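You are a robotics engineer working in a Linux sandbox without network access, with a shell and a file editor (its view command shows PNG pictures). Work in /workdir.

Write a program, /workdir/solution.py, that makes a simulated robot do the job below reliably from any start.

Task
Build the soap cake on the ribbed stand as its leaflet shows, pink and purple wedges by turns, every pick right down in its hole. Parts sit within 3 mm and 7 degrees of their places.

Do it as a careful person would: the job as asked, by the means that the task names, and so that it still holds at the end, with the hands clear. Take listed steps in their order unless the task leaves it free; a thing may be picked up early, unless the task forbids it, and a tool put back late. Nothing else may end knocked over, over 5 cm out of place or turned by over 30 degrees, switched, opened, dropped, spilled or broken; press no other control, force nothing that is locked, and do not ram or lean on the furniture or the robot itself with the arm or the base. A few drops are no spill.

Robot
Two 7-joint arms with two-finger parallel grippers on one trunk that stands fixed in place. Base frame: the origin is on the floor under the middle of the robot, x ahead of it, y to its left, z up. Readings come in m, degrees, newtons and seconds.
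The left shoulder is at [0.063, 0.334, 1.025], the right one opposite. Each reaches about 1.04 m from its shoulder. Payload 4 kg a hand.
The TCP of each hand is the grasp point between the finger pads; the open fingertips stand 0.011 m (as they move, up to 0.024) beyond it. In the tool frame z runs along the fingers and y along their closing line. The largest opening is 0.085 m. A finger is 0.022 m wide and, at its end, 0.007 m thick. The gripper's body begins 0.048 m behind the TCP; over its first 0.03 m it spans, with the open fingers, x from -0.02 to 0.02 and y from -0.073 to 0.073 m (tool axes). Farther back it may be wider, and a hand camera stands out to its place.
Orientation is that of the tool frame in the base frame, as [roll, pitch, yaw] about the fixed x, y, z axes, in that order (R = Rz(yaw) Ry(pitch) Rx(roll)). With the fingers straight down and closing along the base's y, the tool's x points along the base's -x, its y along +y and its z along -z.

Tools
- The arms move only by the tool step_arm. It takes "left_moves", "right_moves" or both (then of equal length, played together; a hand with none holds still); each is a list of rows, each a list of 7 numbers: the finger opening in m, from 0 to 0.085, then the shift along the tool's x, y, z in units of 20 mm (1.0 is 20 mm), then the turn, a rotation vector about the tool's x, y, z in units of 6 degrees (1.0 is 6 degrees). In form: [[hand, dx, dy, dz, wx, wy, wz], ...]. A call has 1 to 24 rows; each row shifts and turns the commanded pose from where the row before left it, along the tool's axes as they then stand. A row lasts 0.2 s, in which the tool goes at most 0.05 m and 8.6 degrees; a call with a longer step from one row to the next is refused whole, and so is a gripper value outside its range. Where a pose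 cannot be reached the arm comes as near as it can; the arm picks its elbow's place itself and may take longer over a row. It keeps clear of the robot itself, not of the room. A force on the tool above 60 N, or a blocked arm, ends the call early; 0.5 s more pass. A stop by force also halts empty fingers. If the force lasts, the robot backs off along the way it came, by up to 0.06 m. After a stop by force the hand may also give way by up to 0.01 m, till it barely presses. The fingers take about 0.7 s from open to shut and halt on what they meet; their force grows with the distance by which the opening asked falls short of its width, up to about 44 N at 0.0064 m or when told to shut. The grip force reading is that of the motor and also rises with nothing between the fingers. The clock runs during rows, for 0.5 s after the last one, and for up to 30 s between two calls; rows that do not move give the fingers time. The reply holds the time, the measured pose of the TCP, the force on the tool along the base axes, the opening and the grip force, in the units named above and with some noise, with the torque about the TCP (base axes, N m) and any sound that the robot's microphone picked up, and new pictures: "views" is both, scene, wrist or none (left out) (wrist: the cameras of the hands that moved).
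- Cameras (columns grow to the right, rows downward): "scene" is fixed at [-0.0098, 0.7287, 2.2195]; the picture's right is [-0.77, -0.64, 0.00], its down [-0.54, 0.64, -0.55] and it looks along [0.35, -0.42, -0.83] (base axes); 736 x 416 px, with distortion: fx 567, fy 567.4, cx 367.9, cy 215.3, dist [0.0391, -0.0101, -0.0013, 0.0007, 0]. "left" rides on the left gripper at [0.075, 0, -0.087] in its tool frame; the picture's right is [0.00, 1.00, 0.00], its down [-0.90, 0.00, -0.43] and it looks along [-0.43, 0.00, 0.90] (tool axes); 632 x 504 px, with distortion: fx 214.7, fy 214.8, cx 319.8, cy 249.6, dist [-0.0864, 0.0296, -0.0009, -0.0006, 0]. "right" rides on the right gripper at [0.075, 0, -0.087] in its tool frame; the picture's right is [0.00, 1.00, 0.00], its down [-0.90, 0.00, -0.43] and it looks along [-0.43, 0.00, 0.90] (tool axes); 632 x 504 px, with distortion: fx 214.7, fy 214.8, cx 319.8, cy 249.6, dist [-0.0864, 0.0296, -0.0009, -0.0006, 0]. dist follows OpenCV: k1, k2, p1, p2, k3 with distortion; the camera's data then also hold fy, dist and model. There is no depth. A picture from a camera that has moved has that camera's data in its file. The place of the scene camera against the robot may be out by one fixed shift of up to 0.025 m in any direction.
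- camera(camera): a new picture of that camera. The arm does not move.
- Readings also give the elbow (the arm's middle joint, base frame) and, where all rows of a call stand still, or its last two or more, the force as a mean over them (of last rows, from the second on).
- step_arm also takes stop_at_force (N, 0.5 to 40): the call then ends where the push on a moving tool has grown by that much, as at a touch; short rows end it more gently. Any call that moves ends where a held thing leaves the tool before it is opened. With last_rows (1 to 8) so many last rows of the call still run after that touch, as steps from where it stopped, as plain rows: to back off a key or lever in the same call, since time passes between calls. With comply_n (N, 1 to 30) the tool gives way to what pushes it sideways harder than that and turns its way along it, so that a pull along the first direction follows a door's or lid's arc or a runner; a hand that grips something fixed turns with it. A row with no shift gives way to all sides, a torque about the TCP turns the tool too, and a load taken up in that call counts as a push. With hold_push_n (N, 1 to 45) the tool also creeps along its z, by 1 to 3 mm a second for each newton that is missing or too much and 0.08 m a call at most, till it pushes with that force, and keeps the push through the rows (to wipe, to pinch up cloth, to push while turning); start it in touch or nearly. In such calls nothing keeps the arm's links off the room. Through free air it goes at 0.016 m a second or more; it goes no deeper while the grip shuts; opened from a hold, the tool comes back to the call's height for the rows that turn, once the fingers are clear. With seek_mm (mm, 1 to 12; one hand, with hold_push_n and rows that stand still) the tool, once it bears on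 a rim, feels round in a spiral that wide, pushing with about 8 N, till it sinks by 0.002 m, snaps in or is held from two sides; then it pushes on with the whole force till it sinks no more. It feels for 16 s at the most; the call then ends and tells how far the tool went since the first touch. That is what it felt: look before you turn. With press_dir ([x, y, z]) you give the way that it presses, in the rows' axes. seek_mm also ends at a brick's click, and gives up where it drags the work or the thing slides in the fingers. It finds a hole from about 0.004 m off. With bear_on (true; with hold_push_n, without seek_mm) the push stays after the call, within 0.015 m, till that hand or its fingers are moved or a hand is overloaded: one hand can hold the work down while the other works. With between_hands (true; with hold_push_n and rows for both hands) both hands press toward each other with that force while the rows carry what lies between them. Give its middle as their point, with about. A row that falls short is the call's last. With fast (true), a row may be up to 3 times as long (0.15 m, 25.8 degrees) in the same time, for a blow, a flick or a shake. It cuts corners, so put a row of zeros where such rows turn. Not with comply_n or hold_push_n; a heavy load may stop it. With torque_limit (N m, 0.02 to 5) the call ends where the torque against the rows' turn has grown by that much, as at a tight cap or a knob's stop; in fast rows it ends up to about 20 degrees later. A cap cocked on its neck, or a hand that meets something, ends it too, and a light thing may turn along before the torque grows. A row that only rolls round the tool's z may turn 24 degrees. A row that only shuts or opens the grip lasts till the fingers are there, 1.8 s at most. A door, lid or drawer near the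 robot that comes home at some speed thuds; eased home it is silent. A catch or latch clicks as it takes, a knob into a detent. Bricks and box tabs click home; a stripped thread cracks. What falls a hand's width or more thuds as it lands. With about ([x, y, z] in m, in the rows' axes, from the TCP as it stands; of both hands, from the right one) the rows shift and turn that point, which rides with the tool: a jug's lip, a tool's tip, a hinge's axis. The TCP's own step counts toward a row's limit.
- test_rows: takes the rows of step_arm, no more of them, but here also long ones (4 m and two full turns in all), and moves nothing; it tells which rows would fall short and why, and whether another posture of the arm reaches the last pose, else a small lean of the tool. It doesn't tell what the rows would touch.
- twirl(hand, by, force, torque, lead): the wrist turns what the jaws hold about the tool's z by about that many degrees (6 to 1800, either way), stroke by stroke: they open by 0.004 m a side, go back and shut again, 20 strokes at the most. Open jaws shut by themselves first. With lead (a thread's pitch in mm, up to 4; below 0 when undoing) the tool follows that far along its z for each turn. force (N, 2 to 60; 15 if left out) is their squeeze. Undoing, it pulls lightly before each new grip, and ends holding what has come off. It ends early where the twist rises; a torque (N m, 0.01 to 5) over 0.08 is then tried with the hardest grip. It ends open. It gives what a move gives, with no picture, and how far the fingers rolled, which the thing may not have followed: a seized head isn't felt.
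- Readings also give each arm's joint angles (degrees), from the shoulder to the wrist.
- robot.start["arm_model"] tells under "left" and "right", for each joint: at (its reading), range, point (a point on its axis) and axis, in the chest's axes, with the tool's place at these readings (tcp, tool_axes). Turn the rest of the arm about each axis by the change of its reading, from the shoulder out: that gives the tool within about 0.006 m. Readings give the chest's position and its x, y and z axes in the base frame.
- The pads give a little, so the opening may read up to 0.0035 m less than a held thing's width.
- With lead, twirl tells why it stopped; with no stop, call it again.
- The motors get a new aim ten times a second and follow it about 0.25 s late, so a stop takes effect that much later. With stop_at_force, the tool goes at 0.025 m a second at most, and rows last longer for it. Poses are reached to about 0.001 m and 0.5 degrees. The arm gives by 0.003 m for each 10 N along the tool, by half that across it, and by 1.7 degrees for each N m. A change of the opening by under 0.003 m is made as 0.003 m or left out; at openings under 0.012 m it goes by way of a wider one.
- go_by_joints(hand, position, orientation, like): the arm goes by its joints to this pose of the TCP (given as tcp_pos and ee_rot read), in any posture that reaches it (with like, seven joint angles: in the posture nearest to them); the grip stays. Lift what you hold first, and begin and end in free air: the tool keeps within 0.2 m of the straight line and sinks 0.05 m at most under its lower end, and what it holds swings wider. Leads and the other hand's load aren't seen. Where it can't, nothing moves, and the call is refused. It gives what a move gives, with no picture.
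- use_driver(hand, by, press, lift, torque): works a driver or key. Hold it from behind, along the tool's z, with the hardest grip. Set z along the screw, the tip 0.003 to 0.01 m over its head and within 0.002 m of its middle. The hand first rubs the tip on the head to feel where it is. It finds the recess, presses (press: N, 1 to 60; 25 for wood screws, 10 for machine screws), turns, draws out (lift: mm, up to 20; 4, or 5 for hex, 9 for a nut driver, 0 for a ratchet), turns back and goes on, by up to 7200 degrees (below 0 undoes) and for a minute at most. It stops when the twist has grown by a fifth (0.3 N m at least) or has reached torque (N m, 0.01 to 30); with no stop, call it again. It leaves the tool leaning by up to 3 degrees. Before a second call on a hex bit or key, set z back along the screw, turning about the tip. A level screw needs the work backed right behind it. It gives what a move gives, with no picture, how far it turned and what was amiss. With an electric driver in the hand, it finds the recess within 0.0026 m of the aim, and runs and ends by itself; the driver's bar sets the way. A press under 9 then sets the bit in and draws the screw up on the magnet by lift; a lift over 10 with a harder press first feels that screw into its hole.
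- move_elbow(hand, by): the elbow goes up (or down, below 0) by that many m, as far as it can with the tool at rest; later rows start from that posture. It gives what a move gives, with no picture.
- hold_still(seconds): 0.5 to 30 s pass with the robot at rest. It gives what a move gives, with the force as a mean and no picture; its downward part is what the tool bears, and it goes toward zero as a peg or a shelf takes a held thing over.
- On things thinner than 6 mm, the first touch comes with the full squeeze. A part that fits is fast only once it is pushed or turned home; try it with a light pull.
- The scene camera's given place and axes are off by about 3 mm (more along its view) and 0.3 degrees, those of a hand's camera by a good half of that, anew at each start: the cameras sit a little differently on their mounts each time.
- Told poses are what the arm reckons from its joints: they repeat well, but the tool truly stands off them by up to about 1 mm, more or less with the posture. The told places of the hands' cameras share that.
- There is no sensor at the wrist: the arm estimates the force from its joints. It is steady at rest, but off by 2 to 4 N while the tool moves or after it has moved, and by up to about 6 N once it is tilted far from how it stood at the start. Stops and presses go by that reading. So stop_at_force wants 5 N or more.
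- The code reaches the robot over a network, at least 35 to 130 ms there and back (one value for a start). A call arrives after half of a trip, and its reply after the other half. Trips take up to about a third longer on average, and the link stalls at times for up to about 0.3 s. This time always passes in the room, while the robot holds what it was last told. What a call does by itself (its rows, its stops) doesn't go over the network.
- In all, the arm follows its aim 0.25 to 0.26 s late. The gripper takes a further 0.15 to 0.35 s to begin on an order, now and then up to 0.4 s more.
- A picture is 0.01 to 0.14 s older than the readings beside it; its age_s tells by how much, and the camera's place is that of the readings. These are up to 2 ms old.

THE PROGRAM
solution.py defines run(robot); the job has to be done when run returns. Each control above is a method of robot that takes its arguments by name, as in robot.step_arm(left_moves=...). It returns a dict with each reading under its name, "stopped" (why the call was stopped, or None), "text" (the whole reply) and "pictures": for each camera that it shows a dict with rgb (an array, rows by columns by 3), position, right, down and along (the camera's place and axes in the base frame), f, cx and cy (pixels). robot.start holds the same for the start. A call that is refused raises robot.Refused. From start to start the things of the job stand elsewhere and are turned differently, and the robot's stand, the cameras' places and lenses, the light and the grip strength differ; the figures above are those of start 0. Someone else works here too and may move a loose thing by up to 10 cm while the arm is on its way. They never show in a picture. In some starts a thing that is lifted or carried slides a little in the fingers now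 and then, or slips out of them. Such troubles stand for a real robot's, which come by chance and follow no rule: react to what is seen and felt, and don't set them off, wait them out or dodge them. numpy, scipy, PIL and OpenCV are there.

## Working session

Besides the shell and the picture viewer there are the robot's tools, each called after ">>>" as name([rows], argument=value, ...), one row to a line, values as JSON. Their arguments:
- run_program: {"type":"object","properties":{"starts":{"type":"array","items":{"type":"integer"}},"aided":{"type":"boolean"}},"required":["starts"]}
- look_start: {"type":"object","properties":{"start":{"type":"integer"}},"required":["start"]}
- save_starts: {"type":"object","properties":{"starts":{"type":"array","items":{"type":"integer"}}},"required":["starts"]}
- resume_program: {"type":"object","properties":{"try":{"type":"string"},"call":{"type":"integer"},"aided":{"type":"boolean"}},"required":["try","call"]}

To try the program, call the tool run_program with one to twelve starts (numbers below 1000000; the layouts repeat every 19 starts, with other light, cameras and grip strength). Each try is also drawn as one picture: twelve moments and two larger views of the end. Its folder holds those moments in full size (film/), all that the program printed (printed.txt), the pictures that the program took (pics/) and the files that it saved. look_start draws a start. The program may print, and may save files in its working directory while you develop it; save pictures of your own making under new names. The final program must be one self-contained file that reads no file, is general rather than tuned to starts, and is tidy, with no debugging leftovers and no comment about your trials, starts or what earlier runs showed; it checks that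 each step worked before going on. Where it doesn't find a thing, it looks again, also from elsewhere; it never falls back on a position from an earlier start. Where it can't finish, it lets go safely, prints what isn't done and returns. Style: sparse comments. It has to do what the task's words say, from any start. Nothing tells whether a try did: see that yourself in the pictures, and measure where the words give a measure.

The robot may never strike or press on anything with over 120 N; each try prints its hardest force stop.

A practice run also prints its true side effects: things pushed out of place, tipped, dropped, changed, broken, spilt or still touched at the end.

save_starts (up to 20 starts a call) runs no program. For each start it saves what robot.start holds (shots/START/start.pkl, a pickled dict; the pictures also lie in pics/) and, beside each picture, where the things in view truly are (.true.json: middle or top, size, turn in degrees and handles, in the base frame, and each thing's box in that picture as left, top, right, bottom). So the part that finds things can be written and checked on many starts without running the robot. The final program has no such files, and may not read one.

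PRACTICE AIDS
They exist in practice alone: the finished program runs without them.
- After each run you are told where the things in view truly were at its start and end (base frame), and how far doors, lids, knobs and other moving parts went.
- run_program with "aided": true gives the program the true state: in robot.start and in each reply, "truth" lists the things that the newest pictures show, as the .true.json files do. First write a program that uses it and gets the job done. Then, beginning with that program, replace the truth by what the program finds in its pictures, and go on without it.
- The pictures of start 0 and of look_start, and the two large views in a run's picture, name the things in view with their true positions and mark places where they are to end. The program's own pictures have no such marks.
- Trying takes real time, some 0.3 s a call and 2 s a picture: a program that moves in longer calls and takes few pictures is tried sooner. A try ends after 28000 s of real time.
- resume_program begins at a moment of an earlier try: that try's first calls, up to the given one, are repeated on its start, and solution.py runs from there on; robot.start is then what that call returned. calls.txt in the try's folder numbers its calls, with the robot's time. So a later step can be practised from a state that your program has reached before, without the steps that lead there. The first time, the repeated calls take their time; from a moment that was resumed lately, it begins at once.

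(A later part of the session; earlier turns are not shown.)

```bash
cd /workdir && ls && cat mk.sh && wc -l src/*.py && cat src/h_job.py
```

```text
base.py
c1.py
c2.py
c3.py
data.py
dev.py
e1.py
ed.py
ends.py
ex1.py
ex2.py
lg.sh
mk.sh
mont.py
moved.py
pics
runs
shots
slides.py
slips.py
solution.py
src
src_v2
src_v3
st.py
start0
t1.py
t10.py
t11.py
t12.py
t13.py
t14.py
t15.py
t16.py
t17.py
t18.py
t19.py
t2.py
t20.py
t21.py
t22.py
t23.py
t3.py
t4.py
t5.py
t6.py
t7.py
t8.py
t9.py
v
vis.py
#!/bin/sh
cd /workdir
if [ "$1" = final ]; then cat src/[a-y]_*.py > solution.py; else cat src/[a-z]_*.py > solution.py; fi
python -m pyflakes solution.py 2>/dev/null; python -c "compile(open('/workdir/solution.py').read(),'s','exec')"; wc -l solution.py
  133 src/a_geom.py
  109 src/b_shapes.py
  248 src/c_vision.py
  198 src/d_find.py
  204 src/e_plan.py
  245 src/f_arm.py
  411 src/h_job.py
   75 src/z_debug.py
 1623 total


# ---------------------------------------------------------------- the job

SURVEY = [(0.53, 0.48, 0.93, 15), (0.53, 0.28, 0.93, 15), (0.53, 0.09, 0.93, 15),
          (0.72, 0.09, 0.90, 22), (0.72, 0.28, 0.90, 22), (0.72, 0.48, 0.90, 22)]


class Seat:
    """A place in the cake, on the stand or on the thing in another seat."""

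    def __init__(self, kind, base=None, offset=None):
        self.kind, self.base, self.thing = kind, base, None
        self.offset = shift(base.kind.height * Z) if base and offset is None else offset

    @property
    def pose(self):
        return self.base.thing.pose @ self.offset

    def takes(self, pose):
        """Whether a thing at this pose sits right down here."""
        step = inverse(self.pose) @ pose
        if self.kind.stem:
            return np.linalg.norm(step[:2, 3]) < 3 * MM and step[2, 3] < 3 * MM and angle(step[:3, 2], Z) < 6
        square = self.kind.spins or abs(bearing(step[:3, 0])) < 5
        return square and np.linalg.norm(step[:2, 3]) < 2.5 * MM and step[2, 3] < 1.5 * MM and angle(step[:3, 2], Z) < 2.8


def leaflet(stand):
    """The steps of the leaflet, each a list of seats."""
    cells = [turn(Z, 45 * cell) @ shift(CELL_RADIUS * X) for cell in range(8)]
    pink = [Seat(PINK, stand, cell) for cell in cells[::2]]
    purple = [Seat(PURPLE, stand, cell) for cell in cells[1::2]]
    core = Seat(CORE, stand, np.eye(4))
    green = Seat(GREEN, core)
    return [pink, purple, [Seat(CREAM, seat) for seat in pink], [Seat(RED, seat) for seat in purple],
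            [core], [green], [Seat(YELLOW, green)]]


def circle(pose, radius):
    return apply(pose, origin(turn(Z, np.arange(0, 360, 30)) @ shift([radius, 0, 6 * MM])))


def squeezed(kind, pose):
    """A thing's pose in the tool frame once the pads have centred and squared it."""
    middle = apply(pose, kind.body.centre)
    across = pose[:3, 2] * (1, 0, 1)
    pose = turned(pose, swing(pose[:3, 2], across), middle)
    if kind.spins:
        pose = pose @ turn(Z, bearing(pose[1, :3]) - 90)
    else:
        pose = turned(pose, swing(pose[:3, 0], Y * pose[1, 0]), middle)
    return shift(-middle * Y) @ pose


def sights(thing):
    """Points that tell a thing's pose: round its body, and along its stem where that is bare."""
    kind = thing.kind
    points = kind.body.centre + 1.05 * (kind.body.points - kind.body.centre)[::max(1, len(kind.body.points) // 14)]
    return apply(thing.pose, np.r_[points, STEM.points[::2]] if kind.stem and thing.pose[2, 2] < 0.95 else points)


def at_height(found, thing):
    """The found pose, put back to the height at which the thing is known to rest."""
    return raised(found.pose, (thing.middle - found.middle)[2])


def moved_little(thing, found, distance, degrees):
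    axes = [2] if thing.kind.spins else [0, 2]
    return (np.linalg.norm(found.middle - thing.middle) < distance
            and angle(thing.pose[:3, axes].T, found.pose[:3, axes].T).max() < degrees)


class Job:
    def __init__(self, robot):
        self.arms = [Arm(robot, 'left'), Arm(robot, 'right')]
        self.reaches = [arm.reach for arm in self.arms]
        self.stand = Seat(STAND)
        self.steps = leaflet(self.stand)
        self.seats = [seat for step in self.steps for seat in step]
        self.loose, self.others = [], []
        self.tries, self.chance = 0, np.random.default_rng(0)

    @property
    def built(self):
        return [seat.thing for seat in [self.stand] + self.seats if seat.thing]

    @property
    def things(self):
        return self.built + self.loose + self.others

    def besides(self, thing):
        return [other for other in self.things if other is not thing]

    def astray(self, thing):
        """Whether a loose thing lies on the stand or leans on it."""
        return np.linalg.norm((thing.middle - self.stand.thing.middle)[:2]) < 0.1

    def partner(self, arm):
        return self.arms[arm is self.arms[0]]

    # -------- looking

    def sweep(self, arm):
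        """Pictures of one half of the bench, from other places after a failure. The first also tell the camera's mount and tint."""
        self.partner(arm).park(self.things)
        arm.jaws, shots = OPEN, []
        dx, dy = min(self.tries, 3) * self.chance.uniform((-0.02, -0.025), (0, 0.025))
        for x, y, z, tilt in SURVEY:
            arm.travel(facing((x + dx, (y + dy) * arm.side, z), tilt), self.things)
            shots.append((arm.look(), arm.picture))
        if arm.tint is None:
            arm.tint = np.median([view.tint for view, _ in shots], 0)
            arm.mount = find_mount([view for view, _ in shots])
        return [View(picture, view.tool, arm.mount, view.opening, arm.tint) for view, picture in shots]

    def survey(self):
        survey = Survey([view for arm in self.arms for view in self.sweep(arm)])
        self.find_stand(survey)
        self.loose, self.others = [], survey.boards()
        self.review(survey.views)
        for kind, count in COUNTS.items():
            missing = count - sum(thing.kind is kind for thing in self.built)
            self.loose += survey.find(kind, missing, self.things) if missing else []
        self.others += survey.clutter(self.things)

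    def find_stand(self, survey):
        stand = survey.stand(bodies_of(self.built[1:]))
        if stand.score < 0.15:
            raise Mishap('the stand is not in sight')
        if len(self.built) < 2:
            self.stand.thing = stand
        elif np.linalg.norm(stand.middle - self.stand.thing.middle) > 3 * MM:
            views, back = steepest(survey.views, stand.middle, 4), inverse(self.stand.thing.pose)
            poses = stand.pose @ turn(Z, np.arange(0, 360, 3))
            fits = [sum(filling(views, thing.kind, pose @ back @ thing.pose, []) for thing in self.built[1:]) for pose in poses]
            self.move_cake(poses[np.argmax(ndimage.gaussian_filter1d(fits, 1.5, mode='wrap'))])

    def move_cake(self, pose):
        motion = pose @ inverse(self.stand.thing.pose)
        for thing in self.built:
            thing.pose = motion @ thing.pose

    def review(self, views):
        """Empties the seats whose things are no longer seen in them, from the top down."""
        for seat in self.seats[::-1]:
            if seat.thing and not any(upper.thing for upper in self.seats if upper.base is seat):
                found = self.refit(steepest(views, seat.thing.middle, 5), seat.thing, (2, 2, 2, 2, 2, 2))
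                if found.score < 0.2 or not moved_little(seat.thing, found, 4.5 * MM, 4):
                    seat.thing = None

    def refit(self, views, thing, leeway, start=None):
        return match(views, thing.kind, thing.pose if start is None else start, leeway, around(self.besides(thing), thing.middle))

    def refit_base(self, views, seat):
        """Measures anew what bears the seat. Returns whether it was made out."""
        base = seat.base.thing
        if base.kind is STAND:
            pose, found = fit(views, STAND.marks, base.pose, (3, 3, 0.5, 0.01, 0.01, 1), bodies_of(self.built[1:]))
            found = Thing(STAND, pose, found[:2].max())
        else:
            found = self.refit(views, base, (3, 3, 0.5, 0.01, 0.01, 2))
        if found.score > 0.3 and base.kind is STAND:
            self.move_cake(at_height(found, base))
        elif found.score > 0.3:
            base.pose = at_height(found, base)
        return found.score > 0.3

    # -------- taking

    def take(self, arm, thing, goal):
        """Returns False if a close look shows the thing lying otherwise than was planned for, or seated already."""
        kind, grasp = thing.kind, inverse(thing.pose) @ goal
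        self.partner(arm).park(self.things)
        arm.jaws = wide_for(kind)
        sway = 3 if self.astray(thing) or abs(thing.pose[2, 2]) < 0.999 else 0.3
        views = arm.study(goal, sights(thing), self.things)
        found = self.measure(views, thing, (3, 3, 1, sway, sway, 8))
        if kind.stem or found.score < 0.5:
            other = identify(views, kind, found.middle, self.besides(thing))
            if other and other.score > found.score + 0.05 and not moved_little(found, other, 3 * MM, 15):
                found = other
        if found.score < 0.35:
            raise Mishap(f'the {kind.name} is not where it was')
        as_planned = moved_little(thing, found, 5 * MM, 10)
        thing.pose = found.pose
        if self.adopt(views, thing) or not as_planned:
            return False

        goal = thing.pose @ grasp
        arm.travel(shift(arm.way_out(goal) * (kind.height + 5 * MM)) @ goal, self.things)
        views.append(arm.look())
        self.confirm(views[-1], thing)
        arm.feel(goal, 5 * MM)
        if not arm.is_at(goal):
            arm.slide(shift(arm.way_out(goal) * 0.03) @ arm.tool, 0.01)
            raise Mishap(f'the fingers met something on their way to the {kind.name}')
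        views.append(arm.look())
        self.confirm(views[-1], thing)
        thing.pose = self.measure(views, thing, (2, 2, 1, sway, sway, 4)).pose
        arm.settle(thing.pose @ grasp)
        arm.close_on(kind, squeezed(kind, inverse(arm.tool) @ thing.pose))
        self.loose.remove(thing)
        arm.look(bodies_of(self.things))
        outward = (thing.middle - self.stand.thing.middle) * (1, 1, 0)
        under_rim = STAND_RADIUS + kind.body.radius - np.linalg.norm(outward)
        if under_rim > 0 and thing.middle[2] < BENCH + STAND_HEIGHT and kind.stem:
            arm.slide(shift(unit(outward) * (under_rim + 3 * MM) + MM * Z) @ arm.tool, 3 * MM)
        arm.slide(arm.reach.eased(raised(arm.tool, 0.02)), 5 * MM)
        return True

    def measure(self, views, thing, leeway):
        found = self.refit(views, thing, leeway)
        return found if self.astray(thing) else Thing(thing.kind, at_height(found, thing), found.score)

    def confirm(self, view, thing):
        points, blockers = sights(thing), around(self.besides(thing), thing.middle)
        covered = hidden(view.eye, points, blockers, -2 * MM) | hidden(view.eye, (view.eye + points) / 2, blockers, 4 * MM)
        if np.mean(view.shows(points) & ~covered) < 0.5:
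            return
        found = self.refit([view], thing, (4, 4, 0.5, 0.3, 0.3, 4))
        if found.score < 0.08 or not moved_little(thing, found, 4.5 * MM, 8):
            raise Mishap(f'the {thing.kind.name} has moved')

    def hand_over(self, giver, given, taken):
        taker, kind = self.partner(giver), giver.load.kind
        giver.travel(given, self.things)
        taker.jaws = wide_for(kind)
        taker.travel(taken @ STAND_OFF, self.things + giver.shape)
        taker.feel(taken, 5 * MM)
        taker.settle(taken)
        taker.close_on(kind, squeezed(kind, inverse(taker.tool) @ giver.tool @ giver.load.pose))
        giver.load = None
        giver.grip(wide_for(kind))
        giver.slide(given @ STAND_OFF, 0.01)
        taker.look()
        giver.park(self.things + taker.shape)
        return taker

    # -------- putting

    def put(self, arm, seat):
        kind = seat.kind
        holds = turn(Z, np.arange(0, 360, 10) if kind.spins else [0]) @ inverse(arm.load.pose)
        costs, goals = putting([arm.reach], kind, seat.pose, holds[None], self.things)
        if costs.min() > NEVER / 2:
            raise Mishap(f'the {arm.name} hand cannot bring the {kind.name} to its place')
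        lying = inverse(seat.pose) @ goals[0, 0] @ arm.load.pose

        def goal():
            return seat.pose @ lying @ inverse(arm.load.pose)

        views = arm.study(goal(), circle(seat.pose, 0.01 if kind.stem else 0.026), self.things)
        if not self.refit_base(views, seat):
            raise Mishap(f'the {seat.base.kind.name} is not where it was')
        heights = kind.depth + np.arange(0.005, 0.1, 0.005)
        clear = gaps(raised(seat.pose, heights[:, None]), kind.points, self.built, ROOM).min(0) > 8 * MM
        hover = heights[clear.argmax()]
        arm.travel(raised(goal(), hover + SAG), self.things)
        arm.feel(arm.reach.eased(raised(goal(), hover)), 5 * MM)
        self.refit_base(views + [arm.look()], seat)
        if pose_costs([arm.reach], goal()[None, None], kind, self.things).min() > costs.min() + 8:
            self.set_down(arm, seat)  # it has slid too far in the fingers
            return
        arm.settle(arm.reach.eased(raised(goal(), hover)))
        arm.insert(goal())
        thing = self.release(arm)
        views = arm.study(raised(arm.tool, -0.04), sights(thing), self.things)
        if not self.adopt(views, thing):
            found = self.refit(views, thing, (3, 3, 3, 5, 5, 5), self.refit(views, thing, (3, 3, 3, 5, 5, 5)).pose)
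            if found.score < 0.25:
                raise Mishap(f'the {kind.name} did not stay in its place')
            thing.pose = found.pose

    def release(self, arm):
        thing = Thing(arm.load.kind, arm.tool @ arm.load.pose)
        self.loose.append(thing)
        arm.let_go(thing.kind)
        return thing

    def adopt(self, views, thing):
        """Makes the thing part of the cake if it is seen sitting right down in a free seat."""
        for seat in self.seats:
            if seat.kind is thing.kind and seat.base.thing and not seat.thing and apart(seat.pose, thing.pose)[0] < 0.01:
                self.refit_base(views, seat)
                found = Thing(thing.kind, thing.pose if thing.kind.stem else seat.pose)
                for _ in range(2):
                    found = self.refit(views, thing, (2, 2, 2, 3, 3, 3), found.pose)
                if found.score > 0.3 and seat.takes(found.pose):
                    step = inverse(seat.pose) @ found.pose
                    measured = seat.pose @ shift(origin(step) * (1, 1, 0)) @ turn(Z, bearing(step[:3, 0]))
                    seat.thing = Thing(thing.kind, seat.pose if thing.kind.stem else measured)
                    self.loose.remove(thing)
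                    return True
        return False

    def set_down(self, arm, seat=None):
        """Puts the load on a free patch of the bench; given a seat, so that it can be brought there from that patch."""
        kind = arm.load.kind
        places = free_places(kind, self.things)
        goals = places @ inverse(arm.load.pose)
        costs = pose_costs([arm.reach], goals, kind, self.things, 1.0)[0] + 2 * (1 - places[..., 2, 2])
        if seat:
            holds, poor = grasps(kind)
            puts = putting(self.reaches, kind, seat.pose, holds, self.things)[0] + poor
            tools = places[:, :, None] @ holds[:, 0]
            takes = [reach.strain(tools) + NEVER * (tools[..., 2, 2] > -0.4) for reach in self.reaches]
            costs += np.minimum(np.min(takes + puts[:, None, None], (0, 3)), NEVER / 2)
        goal = goals[np.unravel_index(costs.argmin(), costs.shape)]
        arm.travel(raised(goal, 0.03), self.things)
        arm.feel(raised(goal, -12 * MM), 2 * MM)
        thing = self.release(arm)
        thing.pose = raised(thing.pose, BENCH - lowest(kind, thing.pose))

    # -------- the whole

    def fill(self, seats):
        """Brings one thing nearer to one of the seats, chosen so that the other seats can be filled too."""
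        kind = seats[0].kind
        things = [thing for thing in self.loose if thing.kind is kind]
        things = [thing for thing in things if self.astray(thing)] or things
        if not things:
            raise Mishap(f'no {kind.name} is in sight')
        takes = [taking(self.reaches, thing, self.things) for thing in things]
        puts = [putting(self.reaches, kind, seat.pose, grasps(kind)[0], self.things)[0] for seat in seats]
        costs = np.array([[take[0] + put for put in puts] for take in takes])
        costs += max(self.tries - 1, 0) * self.chance.random(costs.shape)
        least = costs.min((2, 3))
        row, column = min(zip(*linear_sum_assignment(np.minimum(least, 20) ** 2)), key=lambda pair: least[pair])
        if least[row, column] < 8:
            self.carry(things[row], costs[row, column], takes[row][1], self.put, seats[column])
        else:
            self.detour(things[row], takes[row], costs[row, column], np.min(puts[column] + grasps(kind)[1]), seats[column])

    def carry(self, thing, costs, tools, deliver, seat=None):
        hand, way = np.unravel_index(costs.argmin(), costs.shape)
        if self.take(self.arms[hand], thing, tools[hand, way]):
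            deliver(self.arms[hand], seat)

    def detour(self, thing, takes, direct, put_cost, seat):
        """For a thing that lies awkwardly: weighs the direct way against a change of hands, of place, or of what lies next to it."""
        flipped = taking(self.reaches, thing, self.things, True)
        costs, tools = np.hstack([takes[0], flipped[0] + 8]), np.hstack([takes[1], flipped[1]])
        by_hand, *passage = passing(self.reaches, thing, seat.pose, self.things)
        plans = [(direct.min(), self.carry, thing, direct, tools, self.put, seat),
                 (by_hand + 5, self.pass_on, thing, *passage, seat),
                 (costs.min() + put_cost + 8, self.carry, thing, costs, tools, self.set_down, seat)]
        for other in nearby([other for other in self.loose if other is not thing], thing.middle, thing.kind.body.radius + 0.02):
            costs, tools = taking(self.reaches, other, self.things)
            then = taking(self.reaches, thing, self.besides(other))[0].min() + put_cost
            plans.append((costs.min() + then + 16, self.carry, other, costs, tools, self.set_down))
        cost, action, *arguments = min(plans, key=lambda plan: plan[0])
        if cost > NEVER / 2:
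            raise Mishap(f'no hand can bring the {thing.kind.name} to its place')
        action(*arguments)

    def pass_on(self, thing, hand, tool, meeting_poses, seat):
        if self.take(self.arms[hand], thing, tool):
            self.put(self.hand_over(self.arms[hand], *meeting_poses), seat)

    def free_hands(self):
        """Draws the hands out of wherever they are, and sets down what they hold."""
        for arm in sorted(self.arms, key=lambda arm: bool(arm.load)):
            if arm.tint is None:
                arm.go_by_joints(arm.rest)
            elif apart(arm.tool, self.partner(arm).tool)[0] < 0.12:
                arm.load = None
                arm.grip(max(arm.opening + 9 * MM, 0.06))
                arm.slide(arm.tool @ STAND_OFF, 0.01)
            elif not arm.is_at(arm.rest):
                arm.slide(arm.reach.eased(shift(arm.way_out(arm.tool) * 0.03) @ arm.tool), 0.01)
            if arm.load:
                self.set_down(arm)
            arm.park(self.things + self.partner(arm).shape)

    def build(self):
        """Fills the seats in the leaflet's order, till a fresh look at the bench shows them all filled."""
        known, most = False, 0
        while self.tries < 12:
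            try:
                fresh = not known
                if fresh:
                    self.free_hands()
                    self.survey()
                todo = [seats for seats in ([seat for seat in step if not seat.thing] for step in self.steps) if seats]
                if fresh and not todo:
                    return
                known = bool(todo)
                if todo:
                    self.fill(todo[0])
            except Mishap as mishap:
                print(mishap)
                known = False
            self.tries = 0 if len(self.built) > most else self.tries + 1
            most = max(most, len(self.built))

    def finish(self):
        for _ in range(3):
            try:
                self.free_hands()
                break
            except Mishap as mishap:
                print(mishap)
        missing = [seat.kind.name for seat in self.seats if not seat.thing]
        print('Not done: ' + ', '.join(missing) if missing else 'The cake is built.')


def run(robot):
    job = Job(robot)
    job.build()
    job.finish()
```

```bash
cd /workdir && cat src/a_geom.py src/b_shapes.py src/c_vision.py
```

```text
"""Builds the soap cake: wedges, peonies, core, green soap and big peony, in the leaflet's order."""
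import copy
from functools import cached_property, lru_cache

import cv2
import numpy as np
from scipy import ndimage
from scipy.optimize import linear_sum_assignment
from scipy.spatial import ConvexHull
from scipy.spatial.transform import Rotation

MM = 0.001
X, Y, Z = np.eye(3)


# ---------------------------------------------------------------- geometry

def unit(v):
    return v / np.maximum(np.linalg.norm(v, axis=-1, keepdims=True), 1e-12)


def wrap(degrees):
    return (degrees + 180) % 360 - 180


def ramp(value, low, high):
    return np.clip((value - low) / (high - low), 0, 1)


def shift(offset):
    offset = np.asarray(offset, float)
    pose = np.tile(np.eye(4), offset.shape[:-1] + (1, 1))
    pose[..., :3, 3] = offset
    return pose


def turn(axis, degrees=1.0):
    vector = np.radians(np.asarray(degrees, float))[..., None] * axis
    pose = shift(np.zeros(vector.shape))
    matrix = Rotation.from_rotvec(vector.reshape(-1, 3)).as_matrix()
    pose[..., :3, :3] = matrix.reshape(vector.shape + (3,))
    return pose


def turned(pose, rotation, centre):
    return shift(centre) @ rotation @ shift(-centre) @ pose


def inverse(pose):
    return np.linalg.inv(pose)


def apply(pose, points):
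    return points @ np.swapaxes(pose[..., :3, :3], -1, -2) + (pose[..., None, :3, 3] if pose.ndim > 2 else pose[:3, 3])


def origin(pose):
    return pose[..., :3, 3]


def rotation_vector(pose):
    return np.degrees(Rotation.from_matrix(pose[..., :3, :3]).as_rotvec())


def bearing(v):
    return np.degrees(np.arctan2(v[..., 1], v[..., 0]))


def angle(u, v):
    return np.degrees(np.arccos(np.clip(np.sum(unit(u) * unit(v), -1), -1, 1)))


def swing(u, v):
    """The shortest turn that takes direction u to direction v."""
    return turn(unit(np.cross(u, v)), angle(u, v))


def lattice(*axes):
    return np.stack(np.meshgrid(*axes, indexing='ij'), -1).astype(float)


class Solid:
    """A convex body."""

    def __init__(self, points):
        points = np.asarray(points, float).reshape(-1, 3)
        hull = ConvexHull(points)
        self.points = points[hull.vertices]
        self.planes = np.unique(hull.equations.round(6), axis=0)
        self.centre = (points.min(0) + points.max(0)) / 2
        self.radius = np.linalg.norm(points - self.centre, axis=1).max()

    def distance(self, points, limit):
        """Signed distance of points from the body, up to the limit."""
        result = np.full(points.shape[:-1], limit)
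        near = np.sum((points - self.centre) ** 2, -1) < (self.radius + limit) ** 2
        result[near] = np.minimum((points[near] @ self.planes[:, :3].T + self.planes[:, 3]).max(-1), limit)
        return result

    def entry(self, eye, rays, margin):
        """At what share of its length each ray enters the body; infinite where it passes by."""
        start = self.planes[:, :3] @ eye + self.planes[:, 3] - margin
        rate = rays @ self.planes[:, :3].T
        cross = -start / np.where(abs(rate) < 1e-12, 1e-12, rate)
        enter = np.where(rate < 0, cross, 0).max(-1, initial=0)
        return np.where(enter < np.where(rate >= 0, cross, np.inf).min(-1), enter, np.inf)

    def hides(self, eye, points, margin):
        """Which of the points lie behind or inside the body, seen from the eye."""
        rays = points - eye
        share = np.clip(rays @ (self.centre - eye) / np.sum(rays ** 2, -1), 0, 1)
        near = np.linalg.norm(eye + rays * share[:, None] - self.centre, axis=1) < self.radius + margin
        if near.any():
            near[near] = self.entry(eye, rays[near], margin) < 1
        return near


def box(x, y, z):
    return Solid(lattice(x, y, z) * MM)


def lathe(profile, sides=24):
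    around = np.radians(np.arange(sides) * 360 / sides)
    grow = 1 + (np.pi / sides) ** 2 / 3
    return Solid([np.c_[grow * r * np.cos(around), grow * r * np.sin(around), np.full(sides, z)] * MM for r, z in profile])


def hidden(eye, points, bodies, margin=1.5 * MM):
    result = np.zeros(len(points), bool)
    for solid, pose in bodies:
        back = inverse(pose)
        result |= solid.hides(apply(back, eye), apply(back, points), margin)
    return result


# ---------------------------------------------------------------- the things of the job and the hand

BENCH = 0.74
STAND_HEIGHT, STAND_RADIUS = 30 * MM, 88 * MM
CELL_RADIUS = 57 * MM
RIB_HEIGHT = 4 * MM
STEM_LENGTH = 12 * MM
STEM = lathe([(1.25, -12), (2.75, -8), (2.75, 0)], 10)


class Kind:
    """A sort of thing. Its frame lies in the middle of its underside, with z up."""

    def __init__(self, name, colour, body, width=0.0, stem=False, hole=False, spins=True):
        self.name, self.colour, self.body, self.width = name, colour, body, width * MM
        self.stem, self.hole, self.spins = stem, hole, spins
        self.height, self.depth = body.points[:, 2].max(), STEM_LENGTH if stem else RIB_HEIGHT
        self.solids = [body] + [STEM] * stem
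        self.points = np.concatenate([solid.points for solid in self.solids])
        self.marks = [(body, colour)]
        if stem:
            self.marks.append((STEM, 'tan'))
        if hole:
            self.marks.append((lathe([(3.2, self.height / MM), (3.2, self.height / MM + 0.05)], 12), 'dark'))


class Thing:
    def __init__(self, kind, pose, score=1.0):
        self.kind, self.pose, self.score = kind, pose, score

    @property
    def bodies(self):
        return [(solid, self.pose) for solid in self.kind.solids]

    @property
    def middle(self):
        return apply(self.pose, self.kind.body.centre)


def bodies_of(things):
    return [body for thing in things for body in thing.bodies]


def wedge_body():
    arc = np.radians(np.linspace(-21, 21, 7))
    corners = np.r_[np.c_[80 * np.cos(arc) - 57, 80 * np.sin(arc)], [[-27, 10.5], [-27, -10.5]]]
    return Solid([np.c_[corners, np.full(len(corners), z)] * MM for z in (0, 45)])


def stand_kind():
    kind = Kind('stand', 'blue', lathe([(88, -30), (88, 4)], 32))
    rib = box((28.5, 81.5), (-1, 1), (0, 4))
    kind.marks = [(lathe([(88, 0), (88, 4)], 64), 'blue'), (lathe([(28.5, 0), (28.5, 4)]), 'blue')]
    kind.marks += [(Solid(apply(turn(Z, 22.5 + 45 * cell), rib.points)), 'blue') for cell in range(8)]
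    return kind


PEONY = [(15.3, 0), (15.7, 4), (15.5, 9), (14, 13), (11.5, 16), (7, 18)]
PINK = Kind('pink wedge', 'pink', wedge_body(), 50, hole=True, spins=False)
PURPLE = Kind('purple wedge', 'purple', wedge_body(), 50, hole=True, spins=False)
CREAM = Kind('cream peony', 'cream', lathe(PEONY, 16), 32.4, stem=True)
RED = Kind('red peony', 'red', lathe(PEONY, 16), 32.4, stem=True)
CORE = Kind('tall round soap', 'ivory', lathe([(25, 0), (25, 75)]), 50, hole=True)
GREEN = Kind('fluted green soap', 'green', lathe([(21.1, 0), (21.1, 18)]), 44, stem=True, hole=True)
YELLOW = Kind('big yellow peony', 'yellow', lathe([(21.3, 0), (21.5, 6), (19.5, 13.5), (15.5, 19.5), (9, 22)], 16), 44, stem=True)
BOARD = Kind('board', 'wood', box((-60, 60), (-95, 95), (0, 18)))
STAND = stand_kind()
COUNTS = {CORE: 1, PINK: 4, PURPLE: 4, GREEN: 1, YELLOW: 1, RED: 4, CREAM: 4}

OPEN = 85 * MM
MOUNT = shift([75 * MM, 0, -87 * MM]) @ turn(Y, -25.6) @ turn(Z, 90)


def tip_reach(opening):
    """How far the fingertips stand beyond the TCP."""
    return np.sqrt(0.0571 ** 2 - (opening / 2 - 0.0049) ** 2) - 0.032


@lru_cache(maxsize=None)
def hand_boxes(opening):
    """The two pads, then the rest of the fingers, then the hand's body, in the tool frame."""
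    gap, tip = opening / MM / 2, tip_reach(opening) / MM
    finger = [((-11, 11), (gap, gap + 7.5), (tip - 37.5, tip)),
              ((-11, 11), (gap, gap + 13.5), (tip - 37.5, tip - 7)),
              ((-15, 15), (gap + 2, gap + 26), (tip - 48, tip - 33)),
              ((-20, 20), (gap - 4, gap + 38), (tip - 64, tip - 44)),
              ((-20, 20), (0, 73), (-100, tip - 64))]
    boxes = [(x, (side * y[0], side * y[1]), z) for x, y, z in finger for side in (-1, 1)]
    return boxes + [((-38, 38), (-40, 40), (-150, -90)), ((-58, -33), (-20, 20), (-122, -85)),
                    ((58, 100), (-22, 22), (-118, -84)), ((-45, 75), (-45, 45), (-200, -150))]


@lru_cache(maxsize=None)
def hand_solids(opening):
    return [box(*limits) for limits in hand_boxes(opening)]


@lru_cache(maxsize=None)
def hand_points(opening):
    points = []
    for index, limits in enumerate(hand_boxes(opening)):
        spacing = 5 if index < 4 else 14
        grid = lattice(*[np.linspace(a, b, int(abs(b - a) / spacing) + 2) for a, b in limits])
        shell = np.ones(grid.shape[:3], bool)
        shell[1:-1, 1:-1, :-1] = False
        points.append(grid[shell] * MM)
    return np.concatenate(points)


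# ---------------------------------------------------------------- pictures

# Against the bench's tint: hue and its leeway (degrees), least and most saturation, how far glare counts.
COLOURS = {'pink': (17, 10, 0.12, 0.65, 0.7), 'purple': (-42, 22, 0.10, 0.6, 0.4), 'cream': (62, 12, 0.09, 0.34, 0.8),
           'red': (28, 8, 0.42, 3.0, 0.0), 'ivory': (52, 12, 0.09, 0.36, 0.8), 'green': (133, 25, 0.09, 0.5, 0.6),
           'yellow': (78, 7, 0.42, 4.0, 0.0), 'blue': (237, 20, 0.10, 0.6, 0.0), 'wood': (66, 11, 0.36, 0.8, 0.0),
           'tan': (60, 14, 0.33, 1.0, 0.0), 'card': (66, 12, 0.2, 0.8, 0.0)}


class View:
    """A picture with the place of its camera and of the fingers that stand in it."""

    def __init__(self, picture, tool, mount, opening, tint=None):
        self.tool, self.pose, self.opening = tool, tool @ mount, round(opening, 3)
        self.focus = np.array([picture['f'], picture.get('fy', picture['f'])])
        self.centre = np.array([picture['cx'], picture['cy']])
        self.dist = np.asarray(picture.get('dist', np.zeros(5)), float)
        self.rgb = cv2.GaussianBlur(np.asarray(picture['rgb'], np.float32), (0, 0), 0.6) + 4
        self.tint, self.level = self.bench_colour(tint)
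        self.shares = {}

    @property
    def eye(self):
        return origin(self.pose)

    def moved(self, motion):
        other = copy.copy(self)
        other.tool, other.pose = motion @ self.tool, motion @ self.pose
        return other

    def project(self, points):
        local = (points - self.eye) @ self.pose[:3, :3]
        flat = local[..., :2] / np.maximum(local[..., 2:], 1e-4)
        x, y = np.clip(flat[..., 0], -3, 3), np.clip(flat[..., 1], -3, 3)
        k1, k2, p1, p2, k3 = self.dist
        r2 = x * x + y * y
        gain = np.maximum(1 + r2 * (k1 + r2 * (k2 + r2 * k3)), 0.6)
        bent = [x * gain + 2 * p1 * x * y + p2 * (r2 + 2 * x * x), y * gain + p1 * (r2 + 2 * y * y) + 2 * p2 * x * y]
        return np.stack(bent, -1) * self.focus + self.centre

    @cached_property
    def free(self):
        """The pixels that the camera's own fingers leave clear."""
        mask = np.ones(self.rgb.shape[:2], np.float32)
        for solid in hand_solids(self.opening)[:10]:
            ends = solid.points[:, None] + np.linspace(0, 1, 4)[:, None, None, None] * (solid.points - solid.points[:, None])
            pixels = self.project(apply(self.tool, ends.reshape(-1, 3)))
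            cv2.fillConvexPoly(mask, cv2.convexHull(pixels.round().astype(np.int32)), 0)
        mask[:3] = mask[-3:] = mask[:, :3] = mask[:, -3:] = 0
        return cv2.erode(mask, np.ones((5, 5)))

    @cached_property
    def detail(self):
        """The fine pattern of light and dark, whatever the lighting."""
        light = np.log(self.rgb.mean(-1) + 4)
        return np.tanh(6 * (cv2.GaussianBlur(light, (0, 0), 0.8) - cv2.GaussianBlur(light, (0, 0), 2.5)))

    def without(self, bodies, margin):
        """The view with these bodies blanked out."""
        mask = np.ones_like(self.free)
        for solid, pose in bodies:
            corners = apply(pose, solid.points)
            if (corners - self.eye).dot(self.pose[:3, 2]).min() > 0.02:
                cv2.fillConvexPoly(mask, cv2.convexHull(self.project(corners).round().astype(np.int32)), 0)
        other = copy.copy(self)
        other.free = self.free * cv2.erode(mask, np.ones((margin, margin)))
        return other

    def sample(self, image, pixels):
        grid = np.atleast_3d(pixels.reshape(len(pixels), -1, 2)).astype(np.float32)
        return cv2.remap(image, grid, None, cv2.INTER_LINEAR).reshape(pixels.shape[:-1] + image.shape[2:])

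    def shows(self, points):
        return self.sample(self.free, self.project(points)) > 0.99

    def bench_colour(self, tint):
        points = lattice(np.arange(0.53, 0.9, 0.01), np.arange(-0.5, 0.5, 0.01), [BENCH]).reshape(-1, 3)
        colour = np.log(self.sample(self.rgb, self.project(points))[self.shows(points)].reshape(-1, 3))
        level = colour.mean(1)
        chroma = colour - level[:, None]
        guess = np.zeros(3) if tint is None else tint
        for leeway in (0.15, 0.08, 0.05, 0.04):
            alike = np.linalg.norm(chroma - guess, axis=1) < leeway
            if alike.sum() < 30:
                return guess, np.log(np.median(self.rgb))
            if tint is None:
                guess = np.median(chroma[alike], 0)
        return guess, np.median(level[alike])

    def tones(self, rgb):
        """Redness, yellowness and brightness, each against the bench."""
        r, g, b = np.moveaxis(np.log(np.maximum(rgb, 1)) - (self.tint + self.level).astype(np.float32), -1, 0)
        return r - g, (r + g) / 2 - b, (r + g + b) / 3

    def likeness(self, rgb, colour):
        red, yellow, light = self.tones(rgb)
        saturation = np.hypot(red, yellow)
        glare = np.maximum(ramp(light, 0.15, 0.28), ramp(rgb.min(-1), 239, 252))
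        if colour == 'bench':
            return ramp(saturation / (1 + 2 * ramp(light, -0.2, -1.0)), 0.06, 0.04) * (1 - glare)
        hue, leeway, low, high, glare_share = COLOURS[colour]
        if colour == 'yellow':  # overexposed wood turns pale yellow
            low = low + 0.35 * ramp(rgb[..., 0], 235, 254)
        cos, sin = np.cos(np.radians(hue)), np.sin(np.radians(hue))
        along, across = red * cos + yellow * sin, yellow * cos - red * sin
        match = ramp(abs(across) / (0.02 + np.radians(leeway) * abs(along)), 1.5, 0.8)
        match = match * ramp(along, 0.6 * low, low) * ramp(along, 1.25 * high, high) * ramp(light, -1.5, -1.1)
        return np.maximum(match, glare_share * glare * ramp(saturation, 0.2, 0.14))

    def share(self, colour):
        if colour not in self.shares:
            self.shares[colour] = self.likeness(self.rgb, colour).astype(np.float32)
        return self.shares[colour]

    def outline(self, solid, pose, spacing=3.0):
        """Points on the body's outline, with their pixels and outward normals."""
        corners = apply(pose, solid.points)
        local = (corners - self.eye) @ self.pose[:3, :3]
        if local[:, 2].min() < 0.015:
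            return np.zeros((0, 3)), np.zeros((0, 2)), np.zeros((0, 2))
        flat = (local[:, :2] / local[:, 2:] * self.focus).astype(np.float32)
        order = cv2.convexHull(flat, returnPoints=False).ravel()
        order = np.append(order, order[0])
        length = np.r_[0, np.cumsum(np.linalg.norm(np.diff(flat[order], axis=0), axis=1))]
        count = int(np.clip(length[-1] / spacing, 16, 120))
        place = np.interp((np.arange(count) + 0.5) / count * length[-1], length, np.arange(len(order)))
        side = np.diff(corners[order], axis=0)[place.astype(int)]
        points = corners[order][place.astype(int)] + side * (place % 1)[:, None]
        pixels, ahead = self.project(np.stack([points, points + 0.01 * side]))
        return points, pixels, unit(ahead - pixels)[:, ::-1] * (1, -1)

    def edges(self, pixels, normals, colour, reach):
        """Along each normal: the offset of the likeliest edge of that colour, and its quality."""
        steps = np.arange(-reach - 3, reach + 3.1, 0.5)
        line = pixels[:, None] + steps[:, None] * normals[:, None]
        rgb = self.sample(self.rgb, line)
        change = (rgb[:, 8:-4] - rgb[:, 4:-8]) / ((rgb[:, 8:-4] + rgb[:, 4:-8]).mean(-1, keepdims=True) / 2 + 8)
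        if colour == 'dark':
            slope = (rgb[:, 8:-4] - rgb[:, 4:-8]).mean(-1)
            quality = ramp(change.mean(-1), 0.05, 0.3)
        else:
            step = (rgb[:, 8:-4] - rgb[:, 4:-8]) / np.exp(self.tint + self.level)
            grey = step.mean(-1)
            slope = np.sqrt(np.sum((step - grey[..., None]) ** 2, -1) + (0.3 * grey) ** 2)
            share = self.sample(self.share(colour), line)
            inner = np.maximum(share[:, :-12], share[:, 3:-9])
            outer = np.minimum(share[:, 12:], share[:, 9:-3])
            quality = ramp(inner - outer, 0.05, 0.6) * ramp(slope, 0.005, 0.04)
        before, here, after = slope[:, :-2], slope[:, 1:-1], slope[:, 2:]
        quality = quality[:, 1:-1] * ((here >= before) & (here > after))
        offsets = steps[7:-7] + 0.25 * np.clip((after - before) / np.maximum(2 * here - before - after, 1e-6), -1, 1)
        merit = quality * np.sqrt(np.maximum(here, 0)) * np.exp(-0.5 * (offsets / reach) ** 2)
        best = np.arange(len(pixels)), merit.argmax(1)
        return offsets[best], quality[best]


def fit(views, marks, pose, leeway, blockers=(), reaches=(6, 4, 3, 2, 2), axes=np.eye(3)):
    """Lays the marks' outlines on the pictures. Leeway: three shifts (mm) and three turns (degrees) along the axes.

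    Returns the pose and, for each mark, the share of its visible outline that was found."""
    start, hub = pose, marks[0][0].centre
    scale = np.r_[np.full(3, MM), np.full(3, np.radians(1))] * leeway
    for reach in reaches:
        centre = apply(pose, hub)
        away = np.r_[(centre - apply(start, hub)) @ axes, np.radians(rotation_vector(pose @ inverse(start))) @ axes]
        matrix, vector = np.eye(6), -away / scale
        found, seen = np.zeros(len(marks)), np.zeros(len(marks))
        for view in views:
            for index, (solid, colour) in enumerate(marks):
                points, pixels, normals = view.outline(solid, pose)
                if not len(points):
                    continue
                clear = (view.sample(view.free, pixels) > 0.99) & ~hidden(view.eye, points, blockers)
                if colour != marks[0][1]:
                    clear &= ~hidden(view.eye, points, [(marks[0][0], pose)], -0.3 * MM)
                if not clear.any():
                    continue
                points, pixels, normals = points[clear], pixels[clear], normals[clear]
                offset, quality = view.edges(pixels, normals, colour, reach)
                slope = np.sum((view.project(points + 1e-4 * np.eye(3)[:, None]) - pixels) * normals, -1).T / 1e-4
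                rows = np.c_[slope @ axes, np.cross(points - centre, slope) @ axes] * scale
                weight = 0.3 * quality / (1 + (offset / (0.4 * reach)) ** 2)
                matrix += rows.T @ (rows * weight[:, None])
                vector += rows.T @ (offset * weight)
                tolerance = max(1, 0.6 * MM * view.focus[0] / np.linalg.norm(centre - view.eye))
                found[index] += np.sum(quality * np.exp(-0.5 * (offset / tolerance) ** 2))
                seen[index] += len(points)
        step = np.linalg.solve(matrix, vector) * scale
        pose = shift(axes @ step[:3]) @ turned(pose, turn(axes @ np.degrees(step[3:])), centre)
    return pose, found / np.maximum(seen, 8)


def find_mount(views):
    """Where the camera truly sits, from the outline of the open fingers."""
    views = [view.moved(inverse(view.tool)) for view in views]
    for view in views:
        view.free = np.ones(view.rgb.shape[:2], np.float32)
    corner = [(7.5 + 3 * np.cos(a), 8 + 3 * np.sin(a)) for a in np.linspace(0, np.pi / 2, 5)] + [(10.5, -26.5)]
    pads = [(Solid([np.array([front * x, side * y, z]) * MM for x, z in corner for front in (-1, 1) for y in (42.5, 50)]), 'dark')
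            for side in (-1, 1)]
    backs = [box((-20, 20), (48, 80), (-60, 2)), box((-20, 20), (-80, -48), (-60, 2)), box((-20, 15), (-80, 80), (-30, -24))]
    mount = views[0].pose
    pose, found = fit(views, pads, np.eye(4), (3, 3, 3, 0.2, 0.2, 0.5), [(back, np.eye(4)) for back in backs],
                      (10, 8, 6, 4, 3, 2, 2), mount[:3, :3])
    return inverse(pose) @ mount if found.min() > 0.25 else mount


class Skin:
    """The pattern on a thing in the hand, by which it is found again after a slide."""

    def __init__(self, view, kind, pose, blockers):
        eye, body = apply(inverse(pose), view.eye), kind.body
        span = np.linspace(-body.radius, body.radius, 56)
        rays = body.centre - eye + apply(swing(Z, body.centre - eye), lattice(span, span, [0]).reshape(-1, 3))
        rays = rays[np.isfinite(body.entry(eye, rays, -2.5 * MM))]
        points = eye + rays * body.entry(eye, rays, 0)[:, None]
        points = points[view.shows(apply(pose, points))]
        self.hub, self.points = body.centre, points[~hidden(view.eye, apply(pose, points), blockers)]
        self.usable = len(self.points) > 0.5 * len(points)
        self.pattern = view.sample(view.detail, view.project(apply(pose, self.points))) if self.usable else None

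    def likeness(self, view, holds):
        pixels = view.project(apply(view.tool @ holds, self.points))
        free = view.sample(view.free, pixels)
        seen = view.sample(view.detail, pixels) * free
        return seen @ self.pattern / np.sqrt(np.sum(seen ** 2, 1) * (free @ self.pattern ** 2 + np.sum(self.pattern ** 2)) / 2 + 1e-9)

    def track(self, view, hold):
        """The hold that the picture shows, and how sure that is. A thing can only slide and turn between the pads."""
        centre = apply(hold, self.hub)
        sight = unit(centre - apply(inverse(view.tool), view.eye))

        def holds(slides):
            return shift(centre + slides[:, :3] * MM) @ turn(Y, slides[:, 3]) @ shift(-centre) @ hold

        def best(slides):
            doubt = 0.01 * slides[:, 1] ** 2 + 0.0005 * slides[:, 3] ** 2 + 0.02 * np.log1p((slides[:, :3] @ sight / 2.5) ** 2)
            merits = self.likeness(view, holds(slides)) - doubt
            return merits.max(), slides[merits.argmax()]

        stayed, slide = best(np.zeros((1, 4)))
        if stayed < 0.7:
            _, slide = best(lattice(np.arange(-26, 27), [0], np.arange(-12, 31), [0]).reshape(-1, 4))
        for step in (1, 1, 0.5, 0.5, 0.25, 0.125):
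            merit, slide = best(slide + step * lattice([-1, 0, 1], [-0.5, 0, 0.5], [-1, 0, 1], [-2, 0, 2]).reshape(-1, 4))
        return holds(slide[None])[0] if merit - stayed > max(0.07, 0.3 * (1 - stayed)) else hold, merit
```

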